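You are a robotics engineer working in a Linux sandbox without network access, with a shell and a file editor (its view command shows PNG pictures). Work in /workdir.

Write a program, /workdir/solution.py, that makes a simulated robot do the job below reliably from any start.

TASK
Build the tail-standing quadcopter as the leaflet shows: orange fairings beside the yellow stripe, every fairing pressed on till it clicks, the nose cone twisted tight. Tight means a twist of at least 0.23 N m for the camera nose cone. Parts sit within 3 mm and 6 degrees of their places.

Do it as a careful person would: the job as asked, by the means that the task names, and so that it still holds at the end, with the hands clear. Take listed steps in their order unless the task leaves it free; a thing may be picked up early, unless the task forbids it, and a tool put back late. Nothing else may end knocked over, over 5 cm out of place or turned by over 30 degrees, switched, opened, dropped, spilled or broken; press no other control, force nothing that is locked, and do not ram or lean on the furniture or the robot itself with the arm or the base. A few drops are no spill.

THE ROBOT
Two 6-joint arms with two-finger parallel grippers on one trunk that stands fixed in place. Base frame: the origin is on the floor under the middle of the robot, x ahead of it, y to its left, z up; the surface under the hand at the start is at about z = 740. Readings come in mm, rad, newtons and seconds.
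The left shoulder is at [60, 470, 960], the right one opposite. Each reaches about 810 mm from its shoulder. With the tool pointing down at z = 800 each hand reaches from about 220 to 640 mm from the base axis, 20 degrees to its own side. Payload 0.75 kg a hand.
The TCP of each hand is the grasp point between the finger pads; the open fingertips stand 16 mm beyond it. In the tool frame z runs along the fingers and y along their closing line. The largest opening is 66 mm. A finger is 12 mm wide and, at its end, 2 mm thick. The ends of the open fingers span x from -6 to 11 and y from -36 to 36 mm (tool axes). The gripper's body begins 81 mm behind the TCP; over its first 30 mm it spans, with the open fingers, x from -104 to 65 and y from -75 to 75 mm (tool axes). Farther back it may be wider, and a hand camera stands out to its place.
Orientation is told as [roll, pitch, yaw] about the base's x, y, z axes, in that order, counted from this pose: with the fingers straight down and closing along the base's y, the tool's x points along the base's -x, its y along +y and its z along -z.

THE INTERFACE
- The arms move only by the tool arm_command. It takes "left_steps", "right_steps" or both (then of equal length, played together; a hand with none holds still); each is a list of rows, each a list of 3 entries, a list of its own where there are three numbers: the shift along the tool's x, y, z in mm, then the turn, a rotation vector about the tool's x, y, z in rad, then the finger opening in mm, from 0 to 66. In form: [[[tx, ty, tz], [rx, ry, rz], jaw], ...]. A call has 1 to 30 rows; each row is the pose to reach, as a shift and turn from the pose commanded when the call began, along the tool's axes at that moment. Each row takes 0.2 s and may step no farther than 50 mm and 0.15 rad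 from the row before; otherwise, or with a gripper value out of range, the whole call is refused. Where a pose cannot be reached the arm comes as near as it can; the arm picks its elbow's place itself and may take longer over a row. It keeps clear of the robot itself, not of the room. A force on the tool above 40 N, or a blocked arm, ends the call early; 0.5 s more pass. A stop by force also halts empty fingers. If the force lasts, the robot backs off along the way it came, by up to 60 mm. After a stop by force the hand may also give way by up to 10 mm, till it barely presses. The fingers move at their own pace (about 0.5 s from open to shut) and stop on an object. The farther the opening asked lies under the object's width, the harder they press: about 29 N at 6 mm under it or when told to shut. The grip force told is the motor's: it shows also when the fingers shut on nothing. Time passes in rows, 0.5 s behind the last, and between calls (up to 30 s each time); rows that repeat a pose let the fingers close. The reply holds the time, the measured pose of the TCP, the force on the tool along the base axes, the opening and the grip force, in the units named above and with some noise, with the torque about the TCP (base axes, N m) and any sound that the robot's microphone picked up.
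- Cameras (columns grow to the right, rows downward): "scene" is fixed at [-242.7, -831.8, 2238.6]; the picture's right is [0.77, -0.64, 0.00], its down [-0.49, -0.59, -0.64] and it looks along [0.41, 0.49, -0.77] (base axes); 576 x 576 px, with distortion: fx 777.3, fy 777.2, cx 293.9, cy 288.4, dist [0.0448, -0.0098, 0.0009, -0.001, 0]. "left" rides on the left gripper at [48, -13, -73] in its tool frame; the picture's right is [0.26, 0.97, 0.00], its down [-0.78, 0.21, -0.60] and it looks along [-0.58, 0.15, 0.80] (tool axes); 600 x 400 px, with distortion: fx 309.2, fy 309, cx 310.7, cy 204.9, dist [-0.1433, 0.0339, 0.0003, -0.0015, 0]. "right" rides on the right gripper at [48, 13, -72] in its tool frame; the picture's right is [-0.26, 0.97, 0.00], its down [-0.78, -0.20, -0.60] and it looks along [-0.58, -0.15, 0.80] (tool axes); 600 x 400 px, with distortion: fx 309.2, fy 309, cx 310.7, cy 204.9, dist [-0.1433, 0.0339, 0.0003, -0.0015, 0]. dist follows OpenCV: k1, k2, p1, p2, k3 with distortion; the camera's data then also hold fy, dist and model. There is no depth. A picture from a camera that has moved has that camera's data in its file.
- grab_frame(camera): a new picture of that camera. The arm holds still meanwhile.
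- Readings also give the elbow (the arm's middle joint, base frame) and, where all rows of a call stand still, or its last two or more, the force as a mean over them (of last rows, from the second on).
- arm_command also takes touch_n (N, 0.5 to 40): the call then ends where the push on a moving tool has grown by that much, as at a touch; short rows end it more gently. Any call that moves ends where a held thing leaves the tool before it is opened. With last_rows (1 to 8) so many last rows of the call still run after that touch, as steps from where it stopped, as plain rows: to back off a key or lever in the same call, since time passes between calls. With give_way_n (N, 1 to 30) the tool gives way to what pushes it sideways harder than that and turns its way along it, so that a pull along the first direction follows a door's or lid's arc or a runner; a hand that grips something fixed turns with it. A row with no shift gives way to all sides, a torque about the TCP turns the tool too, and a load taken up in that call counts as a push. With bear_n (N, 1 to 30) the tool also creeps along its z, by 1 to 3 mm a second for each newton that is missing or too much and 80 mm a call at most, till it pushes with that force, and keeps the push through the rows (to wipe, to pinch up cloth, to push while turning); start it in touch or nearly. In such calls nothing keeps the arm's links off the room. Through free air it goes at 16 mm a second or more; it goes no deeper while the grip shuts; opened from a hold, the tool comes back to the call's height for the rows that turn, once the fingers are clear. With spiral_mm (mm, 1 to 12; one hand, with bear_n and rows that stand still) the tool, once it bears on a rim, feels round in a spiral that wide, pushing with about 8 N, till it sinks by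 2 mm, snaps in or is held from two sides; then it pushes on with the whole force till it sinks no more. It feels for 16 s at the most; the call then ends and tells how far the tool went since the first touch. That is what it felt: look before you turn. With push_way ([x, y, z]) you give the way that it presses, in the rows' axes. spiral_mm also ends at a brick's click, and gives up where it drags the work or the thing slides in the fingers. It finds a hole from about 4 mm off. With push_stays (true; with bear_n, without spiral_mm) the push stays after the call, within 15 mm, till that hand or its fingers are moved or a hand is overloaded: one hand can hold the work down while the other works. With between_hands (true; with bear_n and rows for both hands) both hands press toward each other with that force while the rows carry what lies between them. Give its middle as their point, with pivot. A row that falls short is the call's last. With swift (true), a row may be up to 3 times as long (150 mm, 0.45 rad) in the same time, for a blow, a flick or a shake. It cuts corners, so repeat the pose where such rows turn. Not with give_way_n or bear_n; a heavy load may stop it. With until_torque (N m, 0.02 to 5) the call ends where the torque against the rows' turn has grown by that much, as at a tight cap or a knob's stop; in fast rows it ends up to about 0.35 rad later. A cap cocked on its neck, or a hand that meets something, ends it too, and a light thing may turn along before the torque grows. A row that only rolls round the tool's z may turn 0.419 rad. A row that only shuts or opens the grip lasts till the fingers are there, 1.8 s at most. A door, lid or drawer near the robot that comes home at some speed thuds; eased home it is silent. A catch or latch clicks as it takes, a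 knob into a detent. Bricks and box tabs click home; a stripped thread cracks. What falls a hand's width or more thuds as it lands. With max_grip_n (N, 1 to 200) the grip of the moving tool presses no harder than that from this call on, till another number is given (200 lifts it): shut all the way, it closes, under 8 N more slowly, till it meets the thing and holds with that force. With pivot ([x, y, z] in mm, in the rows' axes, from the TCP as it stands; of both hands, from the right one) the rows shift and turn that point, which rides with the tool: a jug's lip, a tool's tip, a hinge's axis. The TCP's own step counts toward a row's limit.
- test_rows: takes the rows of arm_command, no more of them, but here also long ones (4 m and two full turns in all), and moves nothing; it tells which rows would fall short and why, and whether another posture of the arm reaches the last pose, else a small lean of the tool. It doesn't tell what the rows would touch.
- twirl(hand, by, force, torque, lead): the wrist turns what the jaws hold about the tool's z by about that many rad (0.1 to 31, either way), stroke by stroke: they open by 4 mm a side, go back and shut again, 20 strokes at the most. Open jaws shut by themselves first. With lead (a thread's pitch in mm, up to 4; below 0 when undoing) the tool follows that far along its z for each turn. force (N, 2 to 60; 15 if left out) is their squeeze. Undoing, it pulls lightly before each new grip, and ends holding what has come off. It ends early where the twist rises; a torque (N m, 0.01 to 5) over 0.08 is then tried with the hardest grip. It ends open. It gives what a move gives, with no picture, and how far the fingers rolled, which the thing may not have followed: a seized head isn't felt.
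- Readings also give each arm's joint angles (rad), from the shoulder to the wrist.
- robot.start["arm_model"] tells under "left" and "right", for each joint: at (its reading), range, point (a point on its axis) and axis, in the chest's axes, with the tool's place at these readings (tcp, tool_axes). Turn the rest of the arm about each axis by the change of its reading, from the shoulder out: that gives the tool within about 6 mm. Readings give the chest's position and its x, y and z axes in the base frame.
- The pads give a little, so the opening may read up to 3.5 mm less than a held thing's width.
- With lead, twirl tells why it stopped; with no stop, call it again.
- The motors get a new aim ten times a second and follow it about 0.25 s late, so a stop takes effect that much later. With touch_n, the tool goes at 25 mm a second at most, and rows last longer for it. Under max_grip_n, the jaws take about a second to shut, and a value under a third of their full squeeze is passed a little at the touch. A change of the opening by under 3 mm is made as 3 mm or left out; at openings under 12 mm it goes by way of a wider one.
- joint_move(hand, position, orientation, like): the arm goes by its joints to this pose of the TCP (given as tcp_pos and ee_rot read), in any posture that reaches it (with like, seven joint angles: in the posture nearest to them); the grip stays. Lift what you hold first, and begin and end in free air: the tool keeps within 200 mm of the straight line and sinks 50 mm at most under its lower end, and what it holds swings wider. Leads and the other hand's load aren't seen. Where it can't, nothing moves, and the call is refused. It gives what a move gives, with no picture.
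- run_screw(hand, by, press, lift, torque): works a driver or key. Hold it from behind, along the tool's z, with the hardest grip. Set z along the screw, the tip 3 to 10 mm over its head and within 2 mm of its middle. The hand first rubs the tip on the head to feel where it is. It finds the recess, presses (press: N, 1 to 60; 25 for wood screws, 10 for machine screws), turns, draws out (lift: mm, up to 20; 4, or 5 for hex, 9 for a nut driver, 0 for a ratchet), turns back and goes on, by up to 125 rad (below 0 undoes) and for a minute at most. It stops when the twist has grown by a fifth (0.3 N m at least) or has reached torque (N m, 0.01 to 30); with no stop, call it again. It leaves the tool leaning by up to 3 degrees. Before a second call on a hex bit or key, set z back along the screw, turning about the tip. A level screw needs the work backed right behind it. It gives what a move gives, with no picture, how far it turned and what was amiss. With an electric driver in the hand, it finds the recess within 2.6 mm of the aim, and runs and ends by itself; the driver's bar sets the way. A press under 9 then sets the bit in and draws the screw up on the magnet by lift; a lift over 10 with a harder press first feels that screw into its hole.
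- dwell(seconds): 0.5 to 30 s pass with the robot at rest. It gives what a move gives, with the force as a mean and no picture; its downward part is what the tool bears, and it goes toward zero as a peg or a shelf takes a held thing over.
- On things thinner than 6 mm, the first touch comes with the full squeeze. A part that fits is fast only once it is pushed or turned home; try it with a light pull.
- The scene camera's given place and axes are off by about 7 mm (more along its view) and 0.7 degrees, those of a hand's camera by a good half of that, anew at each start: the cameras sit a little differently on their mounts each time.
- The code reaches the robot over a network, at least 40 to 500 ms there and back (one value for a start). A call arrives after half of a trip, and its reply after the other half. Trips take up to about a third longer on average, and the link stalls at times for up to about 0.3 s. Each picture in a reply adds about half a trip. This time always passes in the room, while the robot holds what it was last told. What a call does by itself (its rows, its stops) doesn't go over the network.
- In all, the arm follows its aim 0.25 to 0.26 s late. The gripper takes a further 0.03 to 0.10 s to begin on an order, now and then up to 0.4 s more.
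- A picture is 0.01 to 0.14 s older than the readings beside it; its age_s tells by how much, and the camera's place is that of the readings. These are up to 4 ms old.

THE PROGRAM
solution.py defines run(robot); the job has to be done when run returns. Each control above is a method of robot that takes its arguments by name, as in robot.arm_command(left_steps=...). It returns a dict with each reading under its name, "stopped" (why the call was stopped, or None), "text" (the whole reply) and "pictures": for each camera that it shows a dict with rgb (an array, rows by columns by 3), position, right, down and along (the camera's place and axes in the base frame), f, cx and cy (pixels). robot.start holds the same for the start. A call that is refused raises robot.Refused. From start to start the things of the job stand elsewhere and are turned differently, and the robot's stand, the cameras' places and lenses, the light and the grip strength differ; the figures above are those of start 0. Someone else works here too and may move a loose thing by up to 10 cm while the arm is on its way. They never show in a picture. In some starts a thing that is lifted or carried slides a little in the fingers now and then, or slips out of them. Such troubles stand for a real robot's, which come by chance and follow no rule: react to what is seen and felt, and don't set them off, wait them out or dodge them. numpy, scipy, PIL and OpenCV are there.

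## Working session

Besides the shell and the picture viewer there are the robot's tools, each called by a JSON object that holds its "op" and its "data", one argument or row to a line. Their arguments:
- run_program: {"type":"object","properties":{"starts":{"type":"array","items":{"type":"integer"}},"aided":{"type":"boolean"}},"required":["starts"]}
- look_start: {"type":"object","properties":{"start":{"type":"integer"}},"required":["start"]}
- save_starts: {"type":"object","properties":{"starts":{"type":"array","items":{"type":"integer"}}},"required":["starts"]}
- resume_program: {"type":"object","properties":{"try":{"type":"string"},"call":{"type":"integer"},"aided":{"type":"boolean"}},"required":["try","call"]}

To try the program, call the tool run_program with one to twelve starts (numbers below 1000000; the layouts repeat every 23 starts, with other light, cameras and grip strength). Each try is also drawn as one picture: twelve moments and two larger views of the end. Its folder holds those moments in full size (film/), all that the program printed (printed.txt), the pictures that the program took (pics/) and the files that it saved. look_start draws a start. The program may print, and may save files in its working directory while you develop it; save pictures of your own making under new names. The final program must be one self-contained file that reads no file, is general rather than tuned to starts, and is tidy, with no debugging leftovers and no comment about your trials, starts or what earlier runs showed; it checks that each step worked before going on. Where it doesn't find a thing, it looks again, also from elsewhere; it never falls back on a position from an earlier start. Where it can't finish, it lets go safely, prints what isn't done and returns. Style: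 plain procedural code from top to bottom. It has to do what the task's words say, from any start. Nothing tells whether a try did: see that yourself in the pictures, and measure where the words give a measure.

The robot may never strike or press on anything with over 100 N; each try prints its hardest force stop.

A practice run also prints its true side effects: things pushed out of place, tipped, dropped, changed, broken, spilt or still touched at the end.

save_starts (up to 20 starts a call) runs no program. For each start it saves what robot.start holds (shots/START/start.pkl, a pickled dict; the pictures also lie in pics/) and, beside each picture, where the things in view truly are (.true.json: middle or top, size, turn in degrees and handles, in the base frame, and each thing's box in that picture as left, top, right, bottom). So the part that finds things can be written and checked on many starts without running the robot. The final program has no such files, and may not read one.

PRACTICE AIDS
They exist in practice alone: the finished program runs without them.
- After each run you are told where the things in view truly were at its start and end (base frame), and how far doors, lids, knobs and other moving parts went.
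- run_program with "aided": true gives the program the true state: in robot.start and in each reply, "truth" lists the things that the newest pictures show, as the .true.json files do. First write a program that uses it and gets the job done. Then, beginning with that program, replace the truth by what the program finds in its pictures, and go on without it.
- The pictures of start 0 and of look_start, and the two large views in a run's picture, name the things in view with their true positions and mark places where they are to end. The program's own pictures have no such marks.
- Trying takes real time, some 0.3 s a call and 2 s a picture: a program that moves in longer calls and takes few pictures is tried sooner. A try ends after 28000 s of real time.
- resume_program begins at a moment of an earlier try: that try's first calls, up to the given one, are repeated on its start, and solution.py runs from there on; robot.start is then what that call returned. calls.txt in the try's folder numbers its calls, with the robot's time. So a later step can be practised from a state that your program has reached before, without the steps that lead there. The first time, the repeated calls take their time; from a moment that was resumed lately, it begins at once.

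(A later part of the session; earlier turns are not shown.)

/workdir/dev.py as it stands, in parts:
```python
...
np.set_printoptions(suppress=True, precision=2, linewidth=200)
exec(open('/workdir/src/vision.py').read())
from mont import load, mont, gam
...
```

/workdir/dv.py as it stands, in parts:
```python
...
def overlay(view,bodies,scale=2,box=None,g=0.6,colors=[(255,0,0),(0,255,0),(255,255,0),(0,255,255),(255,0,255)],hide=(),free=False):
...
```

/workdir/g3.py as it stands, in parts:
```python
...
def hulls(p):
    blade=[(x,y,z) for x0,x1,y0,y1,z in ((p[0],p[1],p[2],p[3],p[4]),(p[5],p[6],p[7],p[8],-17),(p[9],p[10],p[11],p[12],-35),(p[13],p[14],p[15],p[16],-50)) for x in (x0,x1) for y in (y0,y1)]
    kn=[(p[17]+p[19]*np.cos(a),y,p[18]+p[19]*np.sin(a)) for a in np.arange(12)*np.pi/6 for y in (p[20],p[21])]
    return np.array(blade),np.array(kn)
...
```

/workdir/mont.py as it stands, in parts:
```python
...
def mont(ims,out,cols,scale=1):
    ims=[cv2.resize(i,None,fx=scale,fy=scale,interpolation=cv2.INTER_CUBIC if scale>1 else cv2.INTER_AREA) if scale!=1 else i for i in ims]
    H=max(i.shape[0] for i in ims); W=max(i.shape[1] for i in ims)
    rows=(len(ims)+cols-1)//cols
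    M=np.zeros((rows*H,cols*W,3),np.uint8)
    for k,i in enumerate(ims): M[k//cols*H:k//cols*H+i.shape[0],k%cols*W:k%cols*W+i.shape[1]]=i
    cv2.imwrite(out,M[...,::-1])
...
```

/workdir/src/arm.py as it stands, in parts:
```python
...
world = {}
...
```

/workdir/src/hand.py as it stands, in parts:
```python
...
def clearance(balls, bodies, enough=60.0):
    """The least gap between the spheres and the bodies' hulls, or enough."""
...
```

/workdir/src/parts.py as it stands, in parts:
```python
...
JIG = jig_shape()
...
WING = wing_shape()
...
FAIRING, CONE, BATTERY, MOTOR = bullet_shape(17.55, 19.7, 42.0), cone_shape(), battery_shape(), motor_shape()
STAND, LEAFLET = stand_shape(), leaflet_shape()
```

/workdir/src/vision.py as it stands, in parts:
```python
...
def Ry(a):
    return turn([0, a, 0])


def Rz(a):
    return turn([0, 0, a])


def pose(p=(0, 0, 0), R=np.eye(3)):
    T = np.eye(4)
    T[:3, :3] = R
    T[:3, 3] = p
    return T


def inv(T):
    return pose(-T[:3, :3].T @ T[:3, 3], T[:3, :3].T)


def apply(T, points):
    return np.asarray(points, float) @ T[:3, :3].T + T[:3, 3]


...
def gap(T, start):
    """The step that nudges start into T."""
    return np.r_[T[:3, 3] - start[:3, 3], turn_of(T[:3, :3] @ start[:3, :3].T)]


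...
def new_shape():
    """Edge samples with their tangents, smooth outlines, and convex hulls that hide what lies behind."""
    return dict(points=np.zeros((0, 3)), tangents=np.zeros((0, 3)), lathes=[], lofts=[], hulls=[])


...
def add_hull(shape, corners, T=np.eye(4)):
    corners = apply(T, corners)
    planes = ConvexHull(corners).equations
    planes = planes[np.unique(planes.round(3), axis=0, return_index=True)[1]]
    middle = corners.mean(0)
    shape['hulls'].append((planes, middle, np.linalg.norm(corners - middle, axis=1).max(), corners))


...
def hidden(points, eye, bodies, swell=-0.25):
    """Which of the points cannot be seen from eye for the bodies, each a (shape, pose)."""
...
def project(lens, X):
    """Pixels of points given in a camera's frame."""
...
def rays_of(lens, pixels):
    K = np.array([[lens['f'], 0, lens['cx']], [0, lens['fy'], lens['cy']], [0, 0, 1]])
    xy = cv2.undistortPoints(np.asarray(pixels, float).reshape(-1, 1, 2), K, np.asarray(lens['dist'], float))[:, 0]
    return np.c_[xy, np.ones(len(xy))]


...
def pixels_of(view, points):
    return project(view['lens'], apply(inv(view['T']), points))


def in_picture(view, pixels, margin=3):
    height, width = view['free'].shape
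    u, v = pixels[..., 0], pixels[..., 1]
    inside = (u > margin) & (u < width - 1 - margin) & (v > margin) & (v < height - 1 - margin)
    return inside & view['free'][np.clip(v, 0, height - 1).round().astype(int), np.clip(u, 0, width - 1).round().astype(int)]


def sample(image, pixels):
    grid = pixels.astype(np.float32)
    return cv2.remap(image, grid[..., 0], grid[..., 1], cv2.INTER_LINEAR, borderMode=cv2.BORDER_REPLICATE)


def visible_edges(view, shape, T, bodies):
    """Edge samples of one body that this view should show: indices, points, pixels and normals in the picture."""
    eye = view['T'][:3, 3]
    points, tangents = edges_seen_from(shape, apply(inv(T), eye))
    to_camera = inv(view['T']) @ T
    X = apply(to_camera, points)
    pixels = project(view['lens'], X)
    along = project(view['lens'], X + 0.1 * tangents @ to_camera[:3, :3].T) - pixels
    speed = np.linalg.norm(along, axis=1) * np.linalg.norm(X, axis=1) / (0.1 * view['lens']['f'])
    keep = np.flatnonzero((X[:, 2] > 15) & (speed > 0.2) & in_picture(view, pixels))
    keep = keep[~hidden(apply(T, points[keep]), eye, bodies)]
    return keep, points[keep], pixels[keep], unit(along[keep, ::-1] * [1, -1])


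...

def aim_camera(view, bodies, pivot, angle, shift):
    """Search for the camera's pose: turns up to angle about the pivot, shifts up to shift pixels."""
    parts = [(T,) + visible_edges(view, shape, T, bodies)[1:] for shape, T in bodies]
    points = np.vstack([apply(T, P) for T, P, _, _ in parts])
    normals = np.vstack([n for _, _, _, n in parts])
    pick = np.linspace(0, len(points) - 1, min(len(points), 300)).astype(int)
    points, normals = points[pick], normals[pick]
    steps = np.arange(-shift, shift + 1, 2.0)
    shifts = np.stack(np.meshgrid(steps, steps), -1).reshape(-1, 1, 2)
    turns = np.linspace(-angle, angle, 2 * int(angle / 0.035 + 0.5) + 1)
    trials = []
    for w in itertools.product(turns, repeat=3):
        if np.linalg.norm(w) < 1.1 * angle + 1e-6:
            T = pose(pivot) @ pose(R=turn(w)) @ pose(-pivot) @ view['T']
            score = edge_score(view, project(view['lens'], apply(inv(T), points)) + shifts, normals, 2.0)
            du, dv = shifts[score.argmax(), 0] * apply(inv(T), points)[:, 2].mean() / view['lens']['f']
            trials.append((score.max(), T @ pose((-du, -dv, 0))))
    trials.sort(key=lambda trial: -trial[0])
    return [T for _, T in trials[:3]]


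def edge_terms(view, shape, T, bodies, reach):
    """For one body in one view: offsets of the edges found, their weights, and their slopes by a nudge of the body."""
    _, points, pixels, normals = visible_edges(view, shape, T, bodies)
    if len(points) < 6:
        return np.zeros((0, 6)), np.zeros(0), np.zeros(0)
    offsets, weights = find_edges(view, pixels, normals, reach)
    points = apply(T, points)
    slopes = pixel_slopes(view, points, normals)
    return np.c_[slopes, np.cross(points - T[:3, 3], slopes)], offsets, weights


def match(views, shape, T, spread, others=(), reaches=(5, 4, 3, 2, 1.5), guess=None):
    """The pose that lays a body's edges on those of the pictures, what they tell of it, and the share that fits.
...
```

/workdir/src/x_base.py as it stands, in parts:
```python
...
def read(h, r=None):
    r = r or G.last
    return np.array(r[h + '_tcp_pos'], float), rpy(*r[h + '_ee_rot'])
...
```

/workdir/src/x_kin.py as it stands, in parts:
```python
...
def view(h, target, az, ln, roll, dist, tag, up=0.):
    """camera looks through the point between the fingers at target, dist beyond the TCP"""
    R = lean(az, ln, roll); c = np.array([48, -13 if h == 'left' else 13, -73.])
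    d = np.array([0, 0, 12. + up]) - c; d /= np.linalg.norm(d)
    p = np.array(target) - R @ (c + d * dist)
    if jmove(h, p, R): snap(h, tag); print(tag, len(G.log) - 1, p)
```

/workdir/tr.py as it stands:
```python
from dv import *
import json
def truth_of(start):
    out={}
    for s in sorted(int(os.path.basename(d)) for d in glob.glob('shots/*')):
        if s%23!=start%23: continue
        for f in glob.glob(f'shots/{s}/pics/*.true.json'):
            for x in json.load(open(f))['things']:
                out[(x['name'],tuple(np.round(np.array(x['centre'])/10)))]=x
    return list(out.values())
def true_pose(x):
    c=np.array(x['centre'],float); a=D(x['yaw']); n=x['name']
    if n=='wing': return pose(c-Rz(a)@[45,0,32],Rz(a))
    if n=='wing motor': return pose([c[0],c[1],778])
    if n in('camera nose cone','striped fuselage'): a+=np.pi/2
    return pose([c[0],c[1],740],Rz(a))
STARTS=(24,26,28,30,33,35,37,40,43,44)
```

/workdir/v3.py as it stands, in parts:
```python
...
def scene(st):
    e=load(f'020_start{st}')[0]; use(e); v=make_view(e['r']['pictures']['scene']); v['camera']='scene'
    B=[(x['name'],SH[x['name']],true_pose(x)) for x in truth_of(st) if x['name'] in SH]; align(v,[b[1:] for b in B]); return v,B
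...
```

```bash
cd /workdir && cat > src/find.py <<'E'


# ---------------------------------------------------------------- finding things by colour and outline

def lying(length, radius):
    return pose((-length / 2, 0, radius), Ry(np.pi / 2))


# For each kind: its shape and colour, how many there are, the turn after which it looks the same (0: any),
# and its poses at rest on the table, the upright one first.
KINDS = dict(
    jig=dict(shape=JIG, tint='solid', count=1, period=0, rests=[pose()]),
    leaflet=dict(shape=LEAFLET, tint='white', count=1, period=2 * np.pi, rests=[pose((-70, 0, 0))]),
    stand=dict(shape=STAND, tint='white', count=1, period=np.pi, rests=[pose()]),
    wing=dict(shape=WING, tint='dark', count=4, period=2 * np.pi, rests=[pose((-45, 0, 0))]),
    motor=dict(shape=MOTOR, tint='solid', count=4, period=0, rests=[]),
    orange=dict(shape=FAIRING, tint='orange', count=2, period=0, rests=[pose()]),
    white=dict(shape=FAIRING, tint='white', count=2, period=0, rests=[pose()]),
    battery=dict(shape=BATTERY, tint='blue', count=1, period=np.pi / 2, rests=[pose()]),
    cone=dict(shape=CONE, tint='dark', count=1, period=2 * np.pi, rests=[pose()]))
TABLE_X, TABLE_Y = (240, 900), (-640, 560)


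def table_grid(step):
    return np.array([(x, y, world['jig'][2, 3]) for x in np.arange(*TABLE_X, step) for y in np.arange(*TABLE_Y, step)])


def above(value, level, width):
    return np.clip((value - level) / width + 0.5, 0, 1)


def tints(view):
    """For each colour that matters, how well every pixel has it; colours are judged against that of the table."""
    if 'tints' not in view:
        level = np.log(view['tone'] + 4)
        pixels = pixels_of(view, table_grid(15))
        table = sample(level, pixels[None])[0][in_picture(view, pixels)]
        table = table[table[:, 0] - table[:, 2] < -0.12]
        if len(table) >= 40:
            world['table', view['camera']] = np.median(table, 0)
        level -= world.get(('table', view['camera']), np.log([100, 120, 140])).astype(np.float32)
        light, warmth = level.mean(2), level[..., 0] - level[..., 2]
        lime = level[..., 1] - (level[..., 0] + level[..., 2]) / 2
        dark = above(warmth - 3 * lime - 0.15 * light, 0.24, 0.16) * above(-light, 0.2, 0.2)
        dark *= above(-warmth, -0.36, 0.12) * above(warmth, -0.2, 0.15)
        white = above(warmth, 0.17, 0.12) * above(-warmth, -0.7, 0.2) * above(light + 4 * lime, -0.65, 0.3)
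        view['tints'] = dict(dark=dark, white=white, solid=np.maximum(dark, above(warmth, 0.14, 0.12)),
                             orange=above(warmth, 0.9, 0.3), blue=above(-warmth, 0.2, 0.15),
                             yellow=above(warmth, 0.9, 0.3) * above(lime, 0.12, 0.1))
    return view['tints']


def things_of(*kinds):
    return [thing for thing in world['things'] if thing['kind'] in kinds]


def bodies_but(*left_out):
    """The jig and all known things, each as (shape, pose)."""
    things = [thing for thing in world['things'] if not any(thing is gone for gone in left_out)]
    return [(JIG, world['jig'])] + [(KINDS[thing['kind']]['shape'], thing['T']) for thing in things]


def on_level(view, pixel, height):
    """The point at this height that a pixel shows."""
    eye, ray = view['T'][:3, 3], view['T'][:3, :3] @ rays_of(view['lens'], pixel)[0]
    return eye + ray * (height - eye[2]) / min(ray[2], -1e-3)


def colour_maps(view, kind, others):
    """What each pixel is worth inside a thing's outline, and what it costs just outside."""
    free = view['free'] & (cv2.dilate(cover(view, others), np.ones((3, 3), np.uint8)) == 0)
    tint = tints(view)[KINDS[kind]['tint']] * free
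    return np.dstack([2 * tint - free, tint]).astype(np.float32)


def slide(view, shape, poses, maps, reach, size=16):
    """Slide each pose across the table by up to reach mm. Gives the best fit of an outline to the colours, and its pose."""
    middle = apply(poses[0], np.mean([hull[1] for hull in shape['hulls']], 0))
    centre = pixels_of(view, middle)
    shapes = [outlines(view, shape, T) for T in poses]
    if not all(shapes):
        return -1.0, poses[0]
    zoom = size / max(np.abs(polygon - centre).max() for polygons in shapes for polygon in polygons)
    half, rim = size + size // 8, np.ones((size // 4 + 1,) * 2, np.uint8)
    steps = int(reach * zoom * view['lens']['f'] / apply(inv(view['T']), middle)[2] + 0.7)
    patch = cv2.warpAffine(maps, np.c_[zoom * np.eye(2), half + steps - zoom * centre], (2 * (half + steps) + 1,) * 2)
    gain, loss = cv2.split(patch)
    best = (-np.inf,)
    for T, polygons in zip(poses, shapes):
        inside = filled([(polygon - centre) * zoom + half for polygon in polygons], (2 * half + 1,) * 2)
        around = cv2.dilate(inside, rim) - inside
        score = (cv2.matchTemplate(gain, inside.astype(np.float32) / inside.sum(), cv2.TM_CCORR)
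                 - cv2.matchTemplate(loss, around.astype(np.float32) / around.sum(), cv2.TM_CCORR))
        if score.max() > best[0]:
            best = score.max(), T, np.array(np.unravel_index(score.argmax(), score.shape))[::-1] - steps
    return best[0], pose(on_level(view, centre + best[2] / zoom, middle[2]) - middle) @ best[1]


def turned(T, angle, point=(0, 0, 0)):
    """T turned about the vertical through a point of its own."""
    place = apply(T, point)
    return pose(place, Rz(angle)) @ pose(-place) @ T


def search(view, kind, rests):
    """Poses on the table at which the picture may show a thing of this kind that isn't known yet, with their scores."""
    shape, period = KINDS[kind]['shape'], KINDS[kind]['period']
    maps = colour_maps(view, kind, bodies_but()[kind == 'jig':])
    extent = max(hull[2] for hull in shape['hulls'])
    step = max(60.0, 0.6 * extent)
    seen = cv2.integral(maps[..., 1])
    found = []
    for rest in rests:
        upright = rest[2, 2] > 0.9
        yaws = np.arange(0, period if upright else 2 * np.pi, np.pi / 9) if (period and kind != 'cone') or not upright else [np.pi]
        middle = np.mean([hull[1] for hull in shape['hulls']], 0)
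        for cell in table_grid(step):
            X = apply(inv(view['T']), cell + [0, 0, apply(rest, middle)[2]])
            if X[2] < max(50.0, 0.7 * np.hypot(X[0], X[1])):
                continue
            scale, centre = view['lens']['f'] / X[2], project(view['lens'], X)
            (u0, v0), (u1, v1) = np.clip([centre - 0.6 * step * scale, centre + 0.6 * step * scale], 0, maps.shape[1::-1]).astype(int)
            if seen[v1, u1] + seen[v0, u0] - seen[v0, u1] - seen[v1, u0] < 0.3 * (min(extent, 0.6 * step) * scale) ** 2:
                continue
            score, T = slide(view, shape, [pose(cell, Rz(yaw)) @ rest for yaw in yaws], maps, 0.6 * step)
            for fine in (0.15, 0.06):
                if score > 0.1:
                    spins = [0] if len(yaws) == 1 else fine * np.array([0, -1, 1, -2, 2])
                    score, T = slide(view, shape, [turned(T, spin, middle) for spin in spins], maps, 0.3 * extent, 32)
            if score > 0.25:
                found.append((score, kind, T))
    return found
E
python3 - <<'E'
s=open('/workdir/src/vision.py').read()
s=s.replace('''def visible_edges(view, shape, T, bodies):''','''def outlines(view, shape, T):
    """The polygons in the picture that a body's hulls cover."""
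    polygons = []
    for _, middle, radius, corners in shape['hulls']:
        to_camera = inv(view['T']) @ T
        if len(corners) <= 16 and radius > 0.2 * np.linalg.norm(apply(to_camera, middle)):
            share = np.linspace(0, 0.5, 7)[:, None, None, None]
            corners = (corners * share + corners[:, None] * (1 - share)).reshape(-1, 3)
        X = apply(to_camera, corners)
        X = X[X[:, 2] > 0.5 * np.hypot(X[:, 0], X[:, 1])]
        if len(X) > 2:
            polygons.append(cv2.convexHull(project(view['lens'], X).astype(np.float32))[:, 0])
    return polygons


def filled(polygons, size):
    mask = np.zeros(size, np.uint8)
    for polygon in polygons:
        cv2.fillConvexPoly(mask, np.round(16 * polygon).astype(np.int32), 1, shift=4)
    return mask


def cover(view, bodies):
    return filled([polygon for shape, T in bodies for polygon in outlines(view, shape, T)], view['free'].shape)


def visible_edges(view, shape, T, bodies):''')
a=s.index('def aim_camera'); b=s.index('def edge_terms'); s=s[:a]+s[b:]
open('/workdir/src/vision.py','w').write(s)
E
cat > v5.py <<'E'
from v3 import *
ims=[]
for st in STARTS:
    v,B=scene(st); world['jig']=pose((0,0,740)); world['things']=[]; t0=time.time()
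    f=sorted(search(v,'jig',KINDS['jig']['rests']),key=lambda f:-f[0]); world['jig']=f[0][2]
    g=sorted(search(v,'leaflet',KINDS['leaflet']['rests']),key=lambda f:-f[0])
    yaw=lambda T:np.degrees(np.arctan2(T[1,0],T[0,0])).round()
    print(st,'%.1fs'%(time.time()-t0),[(round(float(s),2),T[:2,3].round()) for s,_,T in f[:1]+[x for x in f if np.linalg.norm(x[2][:3,3]-f[0][2][:3,3])>40][:1]],[(round(float(s),2),T[:2,3].round(),float(yaw(T))) for s,_,T in g[:2]])
    ims.append(overlay(v,[(JIG,world['jig'])]+[(LEAFLET,x[2]) for x in g[:1]],1,None,g=0.8,colors=[(255,0,0)]))
    for p in outlines(v,LEAFLET,g[0][2]) if g else []: cv2.polylines(ims[-1],[p.round().astype(np.int32)],True,(255,0,0))
mont(ims,'v/a.png',4,0.85)
E
python3 v5.py
```

```text
Traceback (most recent call last):
  File "/workdir/v5.py", line 5, in <module>
    f=sorted(search(v,'jig',KINDS['jig']['rests']),key=lambda f:-f[0]); world['jig']=f[0][2]
             ~~~~~~^^^^^^^^^^^^^^^^^^^^^^^^^^^^^^^
  File "find.py", line 125, in search
  File "find.py", line 92, in slide
cv2.error: OpenCV(4.12.0) /io/opencv/modules/imgproc/src/templmatch.cpp:1168: error: (-215:Assertion failed) (depth == CV_8U || depth == CV_32F) && type == _templ.type() && _img.dims() <= 2 in function 'matchTemplate'
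```

```bash
cd /workdir && python3 - <<'E'
s=open('/workdir/src/find.py').read()
s=s.replace("(2 * half + 1,) * 2)\n        around","(2 * half + 1,) * 2).astype(np.float32)\n        around")
s=s.replace("inside.astype(np.float32) / inside.sum()","inside / inside.sum()").replace("around.astype(np.float32) / around.sum()","around / around.sum()")
open('/workdir/src/find.py','w').write(s)
E
python3 v5.py
```

```text
24 0.8s [(0.83, array([526.,   1.])), (0.37, array([844.,  19.]))] [(0.47, array([721.,  88.]), 17.0), (0.46, array([717., 100.]), 17.0)]
26 0.8s [(0.66, array([ 525., -102.])), (0.32, array([798.,  77.]))] [(0.39, array([  990., -1040.]), 1.0), (0.38, array([ 998., -955.]), 0.0)]
28 0.8s [(0.93, array([525.,  -1.])), (0.27, array([805.,  14.]))] [(0.49, array([723., 172.]), -5.0), (0.48, array([719., 167.]), -3.0)]
30 0.8s [(0.8, array([524.,  -0.])), (0.32, array([825.,  -9.]))] [(0.51, array([1064.,  330.]), 72.0), (0.5, array([185., 649.]), 64.0)]
33 0.9s [(0.79, array([526.,   1.])), (0.33, array([787.,  86.]))] [(0.53, array([101., 774.]), 15.0), (0.45, array([728., 659.]), 84.0)]
35 0.9s [(0.73, array([526.,   1.])), (0.32, array([763.,  19.]))] [(0.56, array([100., 765.]), 31.0), (0.5, array([749., 657.]), 89.0)]
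37 0.9s [(0.84, array([525.,   1.])), (0.41, array([826., -13.]))] [(0.35, array([711.,  51.]), 17.0), (0.35, array([898., 690.]), 103.0)]
40 0.8s [(0.89, array([ 525., -100.])), (0.32, array([804., -18.]))] [(0.49, array([952., 361.]), 83.0), (0.48, array([955., 356.]), 83.0)]
43 0.8s [(0.8, array([525.,  -3.])), (0.37, array([855., 302.]))] [(0.42, array([772., 172.]), 3.0), (0.4, array([768., 171.]), 3.0)]
44 1.2s [(0.82, array([524.,  -2.])), (0.32, array([830., 314.]))] [(0.46, array([721., 223.]), -13.0), (0.45, array([714., 223.]), -11.0)]
```

View /workdir/v/a.png

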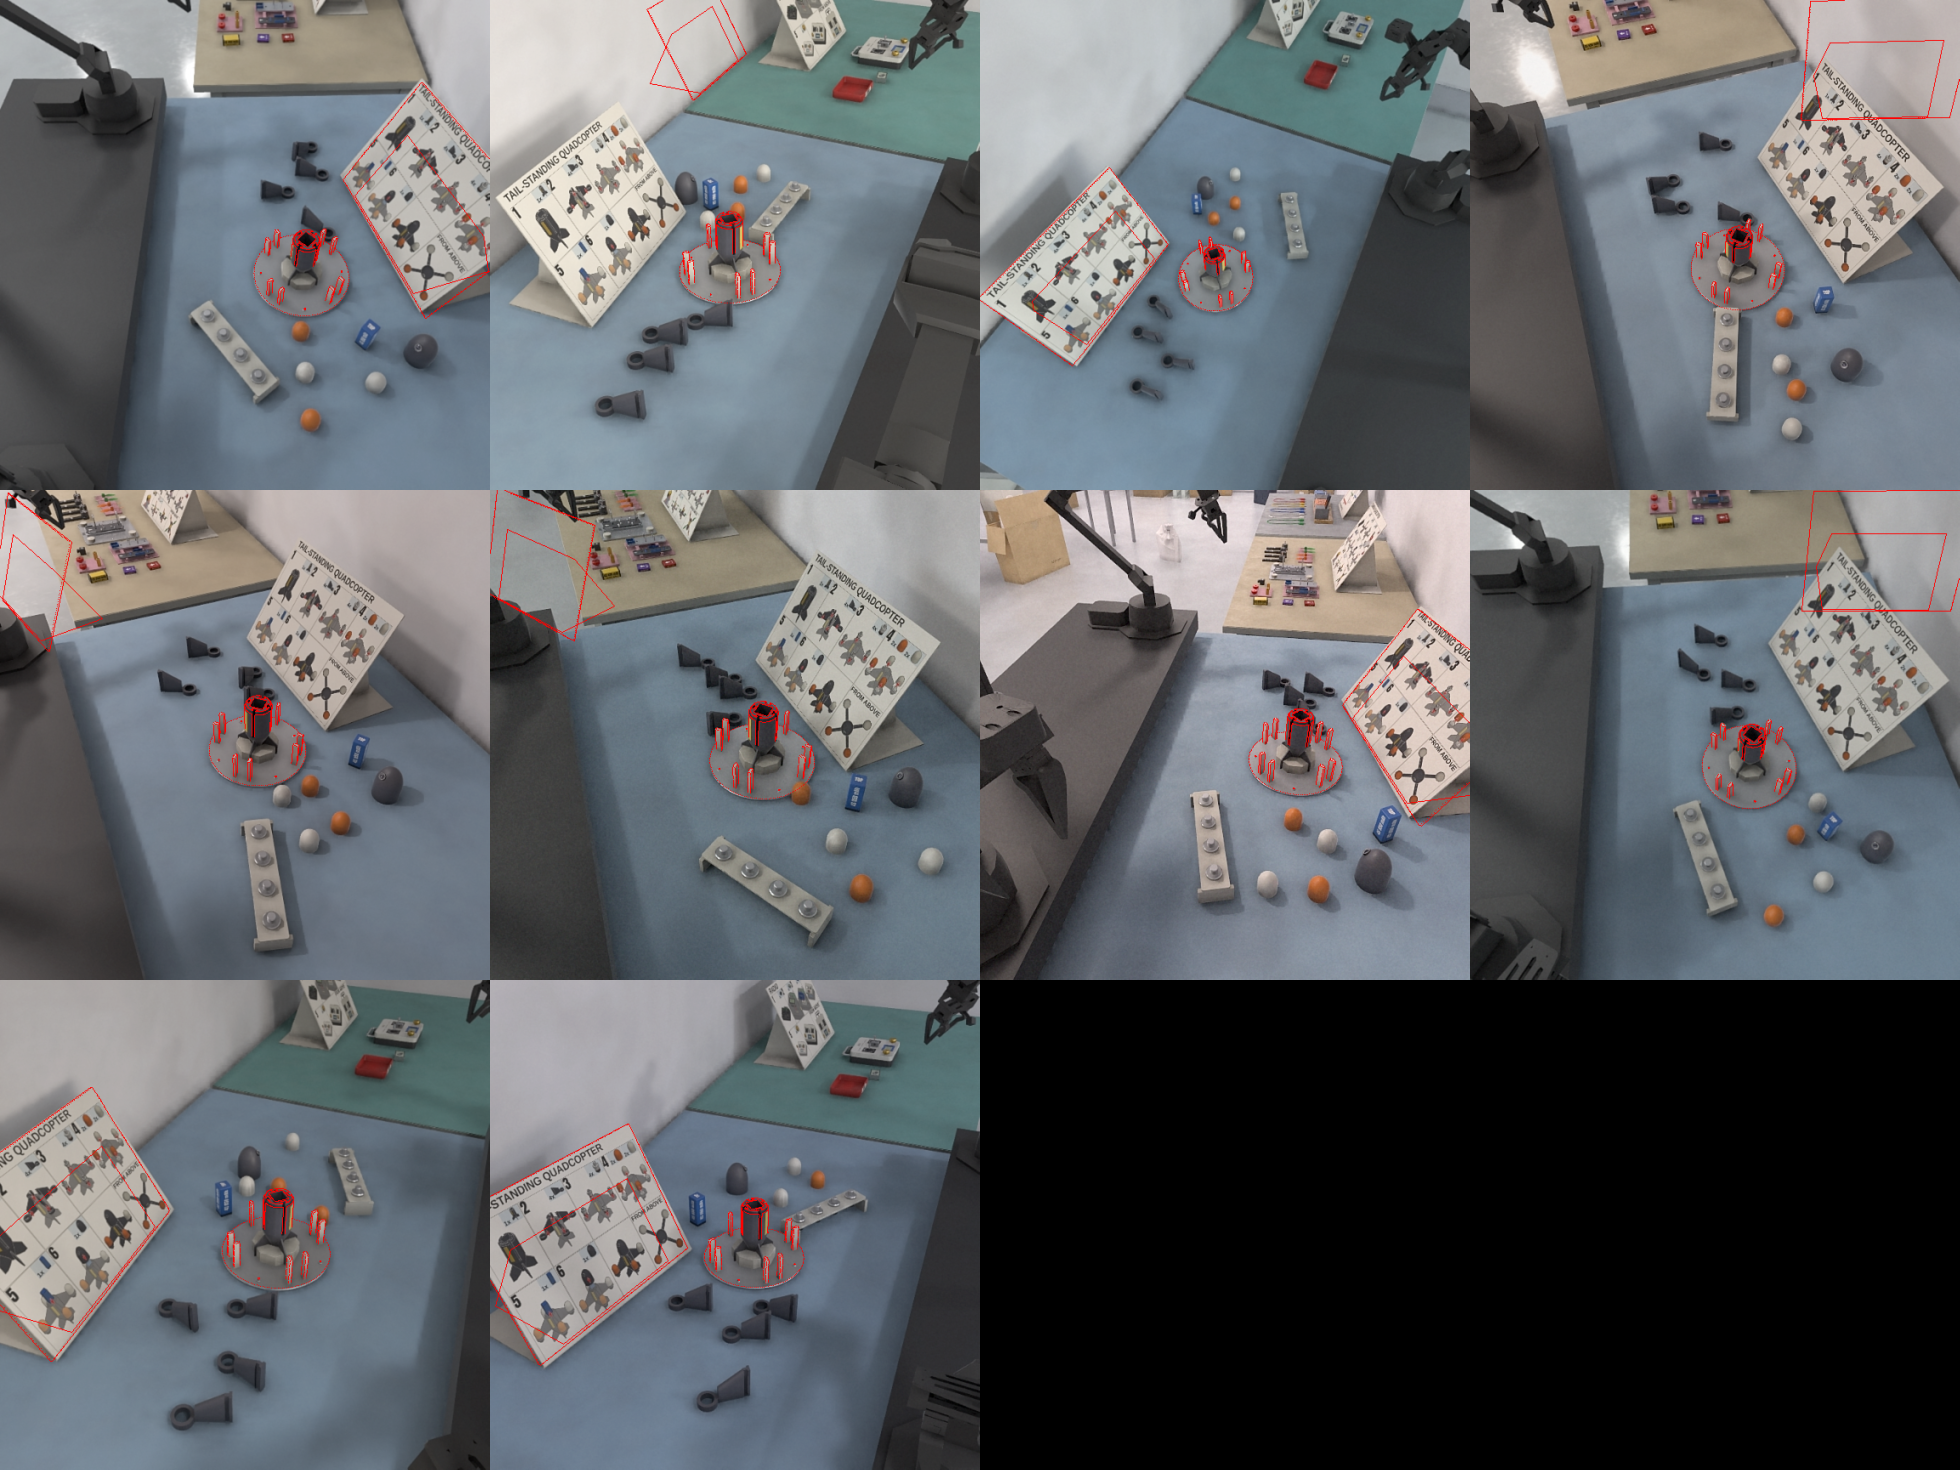

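```bash
cd /workdir && python3 - <<'E'
s=open('/workdir/src/find.py').read()
s=s.replace("""TABLE_X, TABLE_Y = (240, 900), (-640, 560)
""","""TABLE_X, TABLE_Y = (240, 900), (-640, 560)
WORK_SPACE = new_shape()
add_hull(WORK_SPACE, list(itertools.product(TABLE_X, TABLE_Y, (0, 80))))
""")
s=s.replace("""    free = view['free'] & (cv2.dilate(cover(view, others), np.ones((3, 3), np.uint8)) == 0)
""","""    free = view['free'] & (cv2.dilate(cover(view, others), np.ones((3, 3), np.uint8)) == 0)
    if view['camera'] == 'scene':
        free &= cover(view, [(WORK_SPACE, pose((0, 0, world['jig'][2, 3])))]) > 0
""")
s=s.replace("""    middle = apply(poses[0], np.mean([hull[1] for hull in shape['hulls']], 0))
""","""    middle = apply(poses[0], middle_of(shape))
""").replace("""        middle = np.mean([hull[1] for hull in shape['hulls']], 0)
""","").replace("""    extent = max(hull[2] for hull in shape['hulls'])
""","""    middle, extent = middle_of(shape), max(hull[2] for hull in shape['hulls'])
""").replace("""def slide(""","""def middle_of(shape):
    return np.mean([hull[1] for hull in shape['hulls']], 0)


def slide(""")
s=s.replace("""            if score > 0.25:
                found.append((score, kind, T))
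    return found
""","""            x, y, _ = apply(T, middle)
            if score > 0.2 and TABLE_X[0] < x < TABLE_X[1] and TABLE_Y[0] < y < TABLE_Y[1]:
                found.append((score, kind, T))
    return found


def sharpness(view, T):
    \"\"\"Pixels to the millimetre at a pose.\"\"\"
    return view['lens']['f'] / np.linalg.norm(T[:3, 3] - view['T'][:3, 3])


def measure(view, kind, T, others, shift=4.0, spin=0.1):
    \"\"\"Lay a resting thing's edges on the picture. Adds how much of it shows, and how much of that has its colour.\"\"\"
    shape, period = KINDS[kind]['shape'], KINDS[kind]['period']
    upright = T[2, 2] > 0.9
    spread = np.diag([shift, shift, 0.7, 0.002, 0.002, spin if period or not upright else 1e-4]) ** 2
    far = np.clip(1.5 * shift * sharpness(view, T), 2.5, 9)
    fit = match([view], shape, T, spread, others, np.geomspace(far, 1.5, 5))
    inside = np.argwhere(cv2.erode(cover(view, [(shape, fit['T'])]), np.ones((3, 3), np.uint8)))[:, ::-1]
    inside = inside[::len(inside) // 300 + 1]
    whole = sum(cv2.contourArea(polygon) for polygon in outlines(view, shape, fit['T']))
    fit.update(shown=0.0, colour=0.0)
    if len(inside) > 5:
        middle = apply(inv(view['T']) @ fit['T'], middle_of(shape))
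        points = apply(view['T'], rays_of(view['lens'], inside) * middle[2])
        seen = inside[in_picture(view, inside) & ~hidden(points, view['T'][:3, 3], others, 1.0)]
        corners = pixels_of(view, apply(fit['T'], np.vstack([hull[3] for hull in shape['hulls']])))
        framed = np.all((corners > 0) & (corners < view['free'].shape[::-1]), 1).mean()
        fit['shown'] = framed * len(seen) / len(inside)
        fit['colour'] = tints(view)[KINDS[kind]['tint']][seen[:, 1], seen[:, 0]].mean() if len(seen) else 0.0
    return fit
""")
s=s.replace("""    whole = sum(cv2.contourArea(polygon) for polygon in outlines(view, shape, fit['T']))
""","")
open('/workdir/src/find.py','w').write(s)
E
cat > v5.py <<'E'
from v3 import *
yaw=lambda T:float(np.degrees(np.arctan2(T[1,0],T[0,0])).round())
NM={'wing':'wing','camera nose cone':'cone','blue battery':'battery','white fairing':'white','orange fairing':'orange','motor stand':'stand'}
ims=[]
for st in STARTS:
    v,B=scene(st); world['jig']=pose((0,0,740)); world['things']=[]; t0=time.time()
    f=sorted(search(v,'jig',KINDS['jig']['rests']),key=lambda f:-f[0]); world['jig']=f[0][2]; out=[]
    for kind in ('leaflet','stand','battery','orange','cone','white','wing'):
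        g=sorted(search(v,kind,KINDS[kind]['rests']),key=lambda f:-f[0]); n=0; sh=KINDS[kind]['shape']
        for s,_,T in g:
            if any(np.linalg.norm(apply(t['T'],middle_of(sh))-apply(T,middle_of(sh)))<30 for t in things_of(kind)): continue
            m=measure(v,kind,T,bodies_but()); tr=[b[2] for b in B if NM.get(b[0])==kind]
            e=min([np.linalg.norm(t[:3,3]-m['T'][:3,3]) for t in tr] or [0]); n+=1
            if n<=KINDS[kind]['count']: world['things'].append(dict(kind=kind,T=m['T']))
            if n>KINDS[kind]['count'] or e>4 or s<0.5 or m['share']<0.6 or m['colour']<0.8: out.append('%s%s e%.0f s%.2f sh%.2f c%.2f v%.1f'%('X' if n>KINDS[kind]['count'] else '',kind[:4],e,s,m['share'],m['colour'],m['shown']))
            if n>KINDS[kind]['count']: break
    print(st,'%.1fs'%(time.time()-t0),len(world['things']),' | '.join(out))
    ims.append(overlay(v,bodies_but(),1,None,g=0.8,colors=[(255,0,0)]))
mont(ims,'v/a.png',4,0.85)
E
python3 v5.py
```

```text
24 2.7s 12 leaf e0 s0.50 sh0.82 c0.90 v0.8 | Xleaf e0 s0.46 sh0.13 c0.88 v0.3 | Xstan e521 s0.25 sh0.40 c0.90 v0.3 | batt e1 s0.39 sh0.78 c0.75 v1.0 | Xwhit e308 s0.37 sh0.22 c1.00 v1.0
26 2.7s 12 leaf e0 s0.50 sh0.16 c0.86 v1.0 | Xleaf e0 s0.47 sh0.16 c0.91 v0.3 | Xstan e366 s0.40 sh0.22 c0.96 v0.9 | batt e2 s0.35 sh0.84 c0.74 v1.0 | oran e1 s0.37 sh0.98 c1.00 v0.5 | Xcone e432 s0.28 sh0.40 c0.57 v1.0 | Xwhit e147 s0.38 sh0.57 c0.94 v0.9
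28 2.2s 12 leaf e0 s0.58 sh0.11 c0.90 v1.0 | Xleaf e0 s0.53 sh0.76 c0.92 v0.8 | Xstan e749 s0.55 sh0.55 c0.96 v1.0 | batt e0 s0.35 sh0.78 c0.76 v1.0 | Xwhit e562 s0.39 sh0.47 c1.00 v1.0 | wing e0 s0.45 sh0.70 c0.86 v1.0 | wing e0 s0.42 sh0.69 c0.83 v1.0
30 2.4s 12 leaf e0 s0.53 sh0.14 c0.87 v1.0 | Xleaf e0 s0.53 sh0.16 c0.82 v0.4 | Xstan e740 s0.36 sh0.36 c0.91 v0.9 | batt e1 s0.43 sh0.82 c0.77 v1.0 | Xwhit e714 s0.57 sh0.66 c1.00 v1.0
33 2.8s 12 leaf e0 s0.49 sh0.12 c0.88 v1.0 | Xleaf e0 s0.41 sh0.68 c0.92 v0.7 | batt e2 s0.44 sh0.72 c0.77 v1.0 | Xcone e424 s0.43 sh0.40 c0.86 v1.0 | Xwhit e284 s0.40 sh0.56 c1.00 v1.0 | wing e2 s0.44 sh0.30 c0.89 v0.8
35 3.0s 12 leaf e0 s0.52 sh0.19 c0.92 v1.0 | Xleaf e0 s0.51 sh0.68 c0.95 v0.7 | Xstan e500 s0.25 sh0.17 c0.95 v0.7 | batt e2 s0.47 sh0.92 c0.78 v1.0 | Xcone e466 s0.25 sh0.42 c0.79 v1.0 | Xwhit e246 s0.39 sh0.42 c1.00 v1.0 | wing e27 s0.50 sh0.58 c0.96 v1.0 | wing e2 s0.41 sh0.52 c0.89 v0.6 | Xwing e25 s0.38 sh0.53 c0.96 v0.4
37 2.8s 12 leaf e0 s0.56 sh0.12 c0.89 v0.9 | Xleaf e0 s0.39 sh0.14 c0.91 v0.1 | Xstan e477 s0.23 sh0.14 c0.92 v0.5 | batt e2 s0.49 sh0.73 c0.80 v1.0 | Xwhit e233 s0.48 sh0.43 c1.00 v1.0 | wing e29 s0.41 sh0.44 c1.00 v0.7
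40 3.3s 12 Xleaf e0 s0.43 sh0.18 c1.00 v0.0 | batt e3 s0.41 sh0.74 c0.75 v1.0 | Xwhit e874 s0.38 sh0.36 c1.00 v1.0 | wing e2 s0.49 sh0.76 c0.88 v1.0 | wing e4 s0.38 sh0.71 c0.83 v1.0 | wing e2 s0.37 sh0.73 c0.81 v1.0 | Xwing e427 s0.31 sh0.22 c0.75 v1.0
43 2.5s 12 leaf e0 s0.39 sh0.22 c0.87 v0.8 | Xleaf e0 s0.34 sh0.54 c0.94 v0.4 | Xstan e470 s0.38 sh0.34 c0.90 v1.0 | batt e2 s0.35 sh0.68 c0.74 v1.0 | oran e2 s0.35 sh1.00 c1.00 v0.5 | oran e1 s0.29 sh0.89 c0.98 v0.5 | Xcone e424 s0.22 sh0.28 c0.54 v1.0 | Xwhit e348 s0.36 sh0.23 c1.00 v1.0
44 2.7s 11 leaf e0 s0.45 sh0.16 c0.90 v1.0 | Xleaf e0 s0.44 sh0.29 c0.88 v0.5 | Xstan e690 s0.33 sh0.49 c0.95 v0.9 | batt e3 s0.44 sh0.86 c0.79 v1.0 | Xcone e508 s0.23 sh0.36 c0.74 v1.0 | Xwhit e607 s0.40 sh0.38 c1.00 v1.0 | Xwing e38 s0.34 sh0.36 c0.93 v0.6
```

View /workdir/v/a.png

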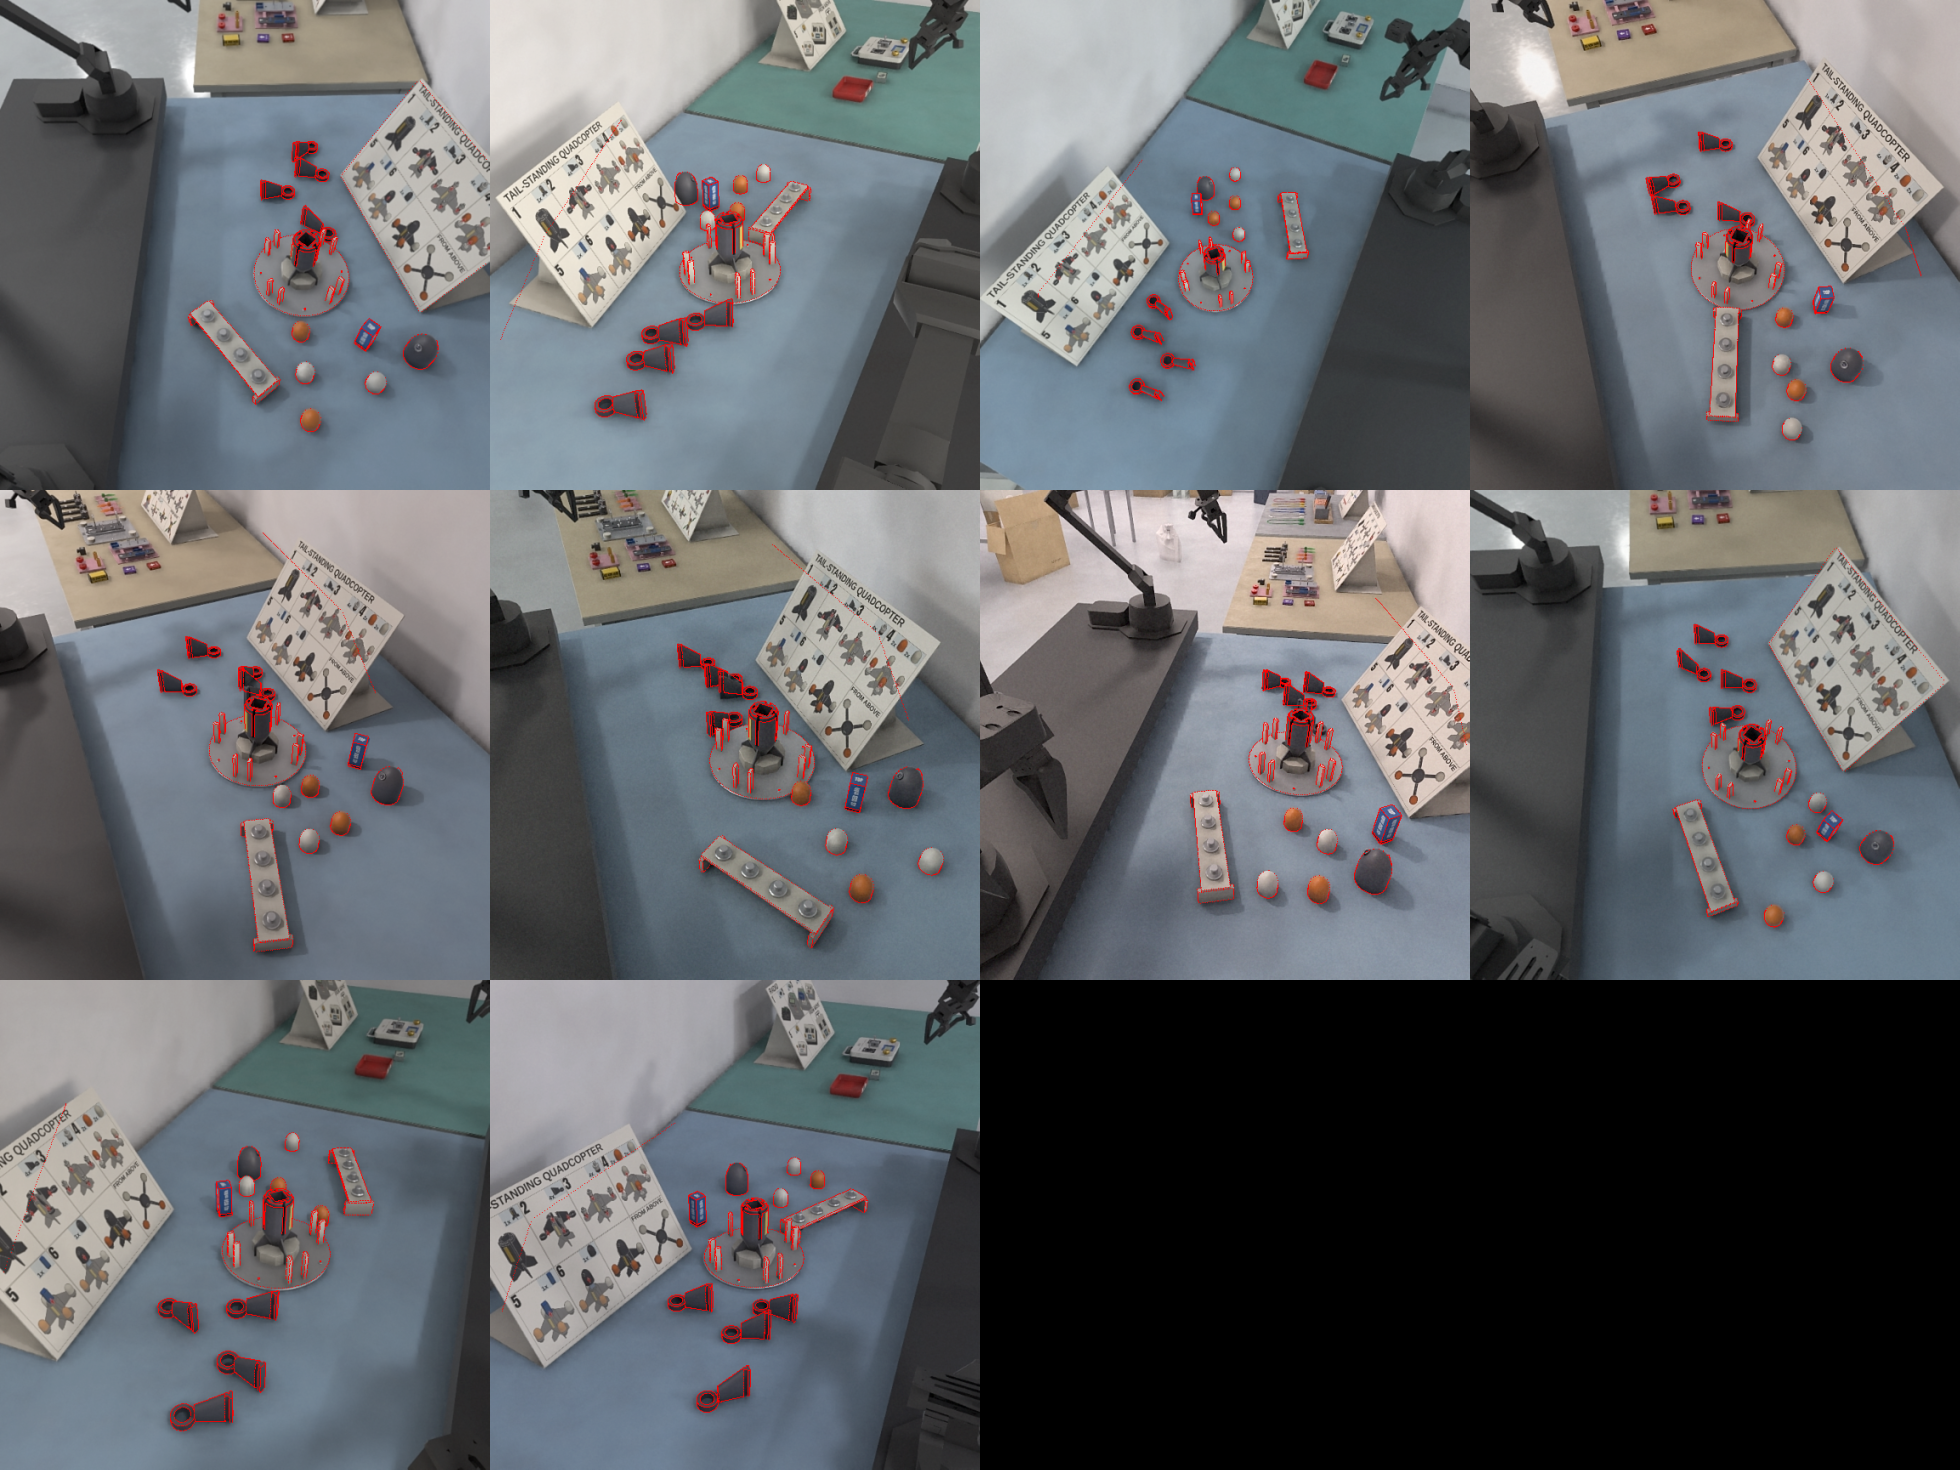

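```bash
cd /workdir && python3 - <<'E'
s=open('/workdir/src/find.py').read()
a=s.index("# For each kind"); b=s.index("TABLE_X, TABLE_Y")
s=s[:a]+'''def kind_of(shape, tint, count, period, span, *rests):
    """period is the turn after which it looks the same (0: any), span the range of turns in which its outline is sought,
    and rests are its poses on the table, the upright one first."""
    return dict(shape=shape, tint=tint, count=count, period=period, span=span, rests=rests)


FULL = 2 * np.pi
KINDS = dict(
    jig=kind_of(JIG, 'solid', 1, FULL, 0, pose()),
    leaflet=kind_of(LEAFLET, 'solid', 1, FULL, 1.4, pose((-70, 0, 0))),
    stand=kind_of(STAND, 'white', 1, np.pi, np.pi, pose()),
    battery=kind_of(BATTERY, 'blue', 1, np.pi / 2, np.pi / 2, pose()),
    orange=kind_of(FAIRING, 'orange', 2, 0, 0, pose()),
    cone=kind_of(CONE, 'dark', 1, FULL, 0, pose()),
    white=kind_of(FAIRING, 'white', 2, 0, 0, pose()),
    wing=kind_of(WING, 'dark', 4, FULL, FULL, pose((-45, 0, 0))),
    motor=kind_of(MOTOR, 'solid', 4, 0, 0))
'''+s[b:]
s=s.replace("""        upright = rest[2, 2] > 0.9
        yaws = np.arange(0, period if upright else 2 * np.pi, np.pi / 9) if (period and kind != 'cone') or not upright else [np.pi]
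""","""        span = KINDS[kind]['span'] if rest[2, 2] > 0.9 else FULL
        yaws = np.arange(-span / 2, span / 2 + 0.01, np.pi / 9)
""").replace("""    shape, period = KINDS[kind]['shape'], KINDS[kind]['period']
    maps =""","""    shape = KINDS[kind]['shape']
    maps =""")
s=s.replace("""            if score > 0.2 and TABLE_X[0] < x < TABLE_X[1] and TABLE_Y[0] < y < TABLE_Y[1]:
                found.append((score, kind, T))
    return found
""","""            if score > 0.2 and TABLE_X[0] < x < TABLE_X[1] and TABLE_Y[0] < y < TABLE_Y[1]:
                found.append((score, T))
    best = []
    for score, T in sorted(found, key=lambda entry: -entry[0]):
        if all(np.abs(gap(T, better) / [4, 4, 4, 0.1, 0.1, 0.1]).max() > 1 for _, better in best):
            best.append((score, T))
    return best[:8]
""")
s+='''

def discover(view, kind, rests):
    """Add the thing of this kind that the picture shows best among those not yet known. Tells whether there is one."""
    best = None
    for score, T in search(view, kind, rests):
        fit = measure(view, kind, T, bodies_but(), 10.0 if kind == 'leaflet' else 4.0)
        worth = score + fit['share'] * min(1, 0.5 + fit['shown'])
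        sound = fit['share'] > 0.45 and fit['colour'] > 0.6 and worth > 0.85 and not overlaps(kind, fit['T'])
        if sound and (best is None or worth > best[0]):
            best = worth, fit
    if best:
        world['things'].append(dict(kind=kind, T=best[1]['T'], seat=None, seen=sharpness(view, best[1]['T']) * best[1]['shown'], worth=best[0]))
    return best is not None


def balls_in(shape, T):
    """Small spheres at the middles and corners of a body's hulls."""
    points = np.vstack([np.vstack([corners[::len(corners) // 16 + 1], middle]) for _, middle, _, corners in shape['hulls']])
    return np.c_[apply(T, points), np.zeros(len(points))]


def overlaps(kind, T):
    """Whether a thing at this pose would stand in another."""
    return clearance(balls_in(KINDS[kind]['shape'], T), bodies_but()) < -7
'''
open('/workdir/src/find.py','w').write(s)
E
cat > v5.py <<'E'
from v3 import *
yaw=lambda T:float(np.degrees(np.arctan2(T[1,0],T[0,0])).round())
NM={'wing':'wing','camera nose cone':'cone','blue battery':'battery','white fairing':'white','orange fairing':'orange','motor stand':'stand'}
ims=[]
for st in STARTS:
    v,B=scene(st); world['jig']=pose((0,0,740)); world['things']=[]; t0=time.time()
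    world['jig']=search(v,'jig',KINDS['jig']['rests'])[0][1]; out=[]
    for kind in ('leaflet','stand','battery','orange','cone','white','wing'):
        for n in range(KINDS[kind]['count']+1):
            if not discover(v,kind,KINDS[kind]['rests']):
                if n<KINDS[kind]['count']: out.append('MISS '+kind)
                break
            t=world['things'][-1]; tr=[b[2] for b in B if NM.get(b[0])==kind]
            e=min([np.linalg.norm(T[:3,3]-t['T'][:3,3]) for T in tr] or [0])
            if n==KINDS[kind]['count']: world['things'].pop()
            if n==KINDS[kind]['count'] or e>4 or t['worth']<1.1 or kind=='leaflet': out.append('%s%s e%.0f w%.2f'%('X' if n==KINDS[kind]['count'] else '',kind[:4],e,t['worth']))
            if kind=='leaflet': out.append(str(t['T'][:2,3].round())+str(yaw(t['T'])))
    print(st,'%.1fs'%(time.time()-t0),len(world['things']),' | '.join(out))
E
python3 v5.py
```

```text
24 4.5s 12 leaf e0 w1.45 | [714. 100.]16.0
26 8.2s 12 leaf e0 w1.12 | [705. -46.]3.0
28 4.7s 12 leaf e0 w1.42 | [717. 168.]-4.0
30 4.4s 12 leaf e0 w1.37 | [715.  92.]6.0
33 5.9s 12 leaf e0 w1.21 | [687. 197.]2.0
35 5.6s 11 leaf e0 w1.28 | [655. 120.]5.0 | wing e26 w1.10 | MISS wing
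37 4.8s 11 leaf e0 w1.32 | [703.  69.]15.0 | MISS wing
40 8.1s 12 leaf e0 w1.38 | [682.  64.]15.0 | wing e4 w1.10
43 3.5s 12 leaf e0 w1.09 | [766. 169.]3.0 | batt e1 w1.07
44 4.8s 11 leaf e0 w1.26 | [711. 227.]-13.0 | MISS orange
```

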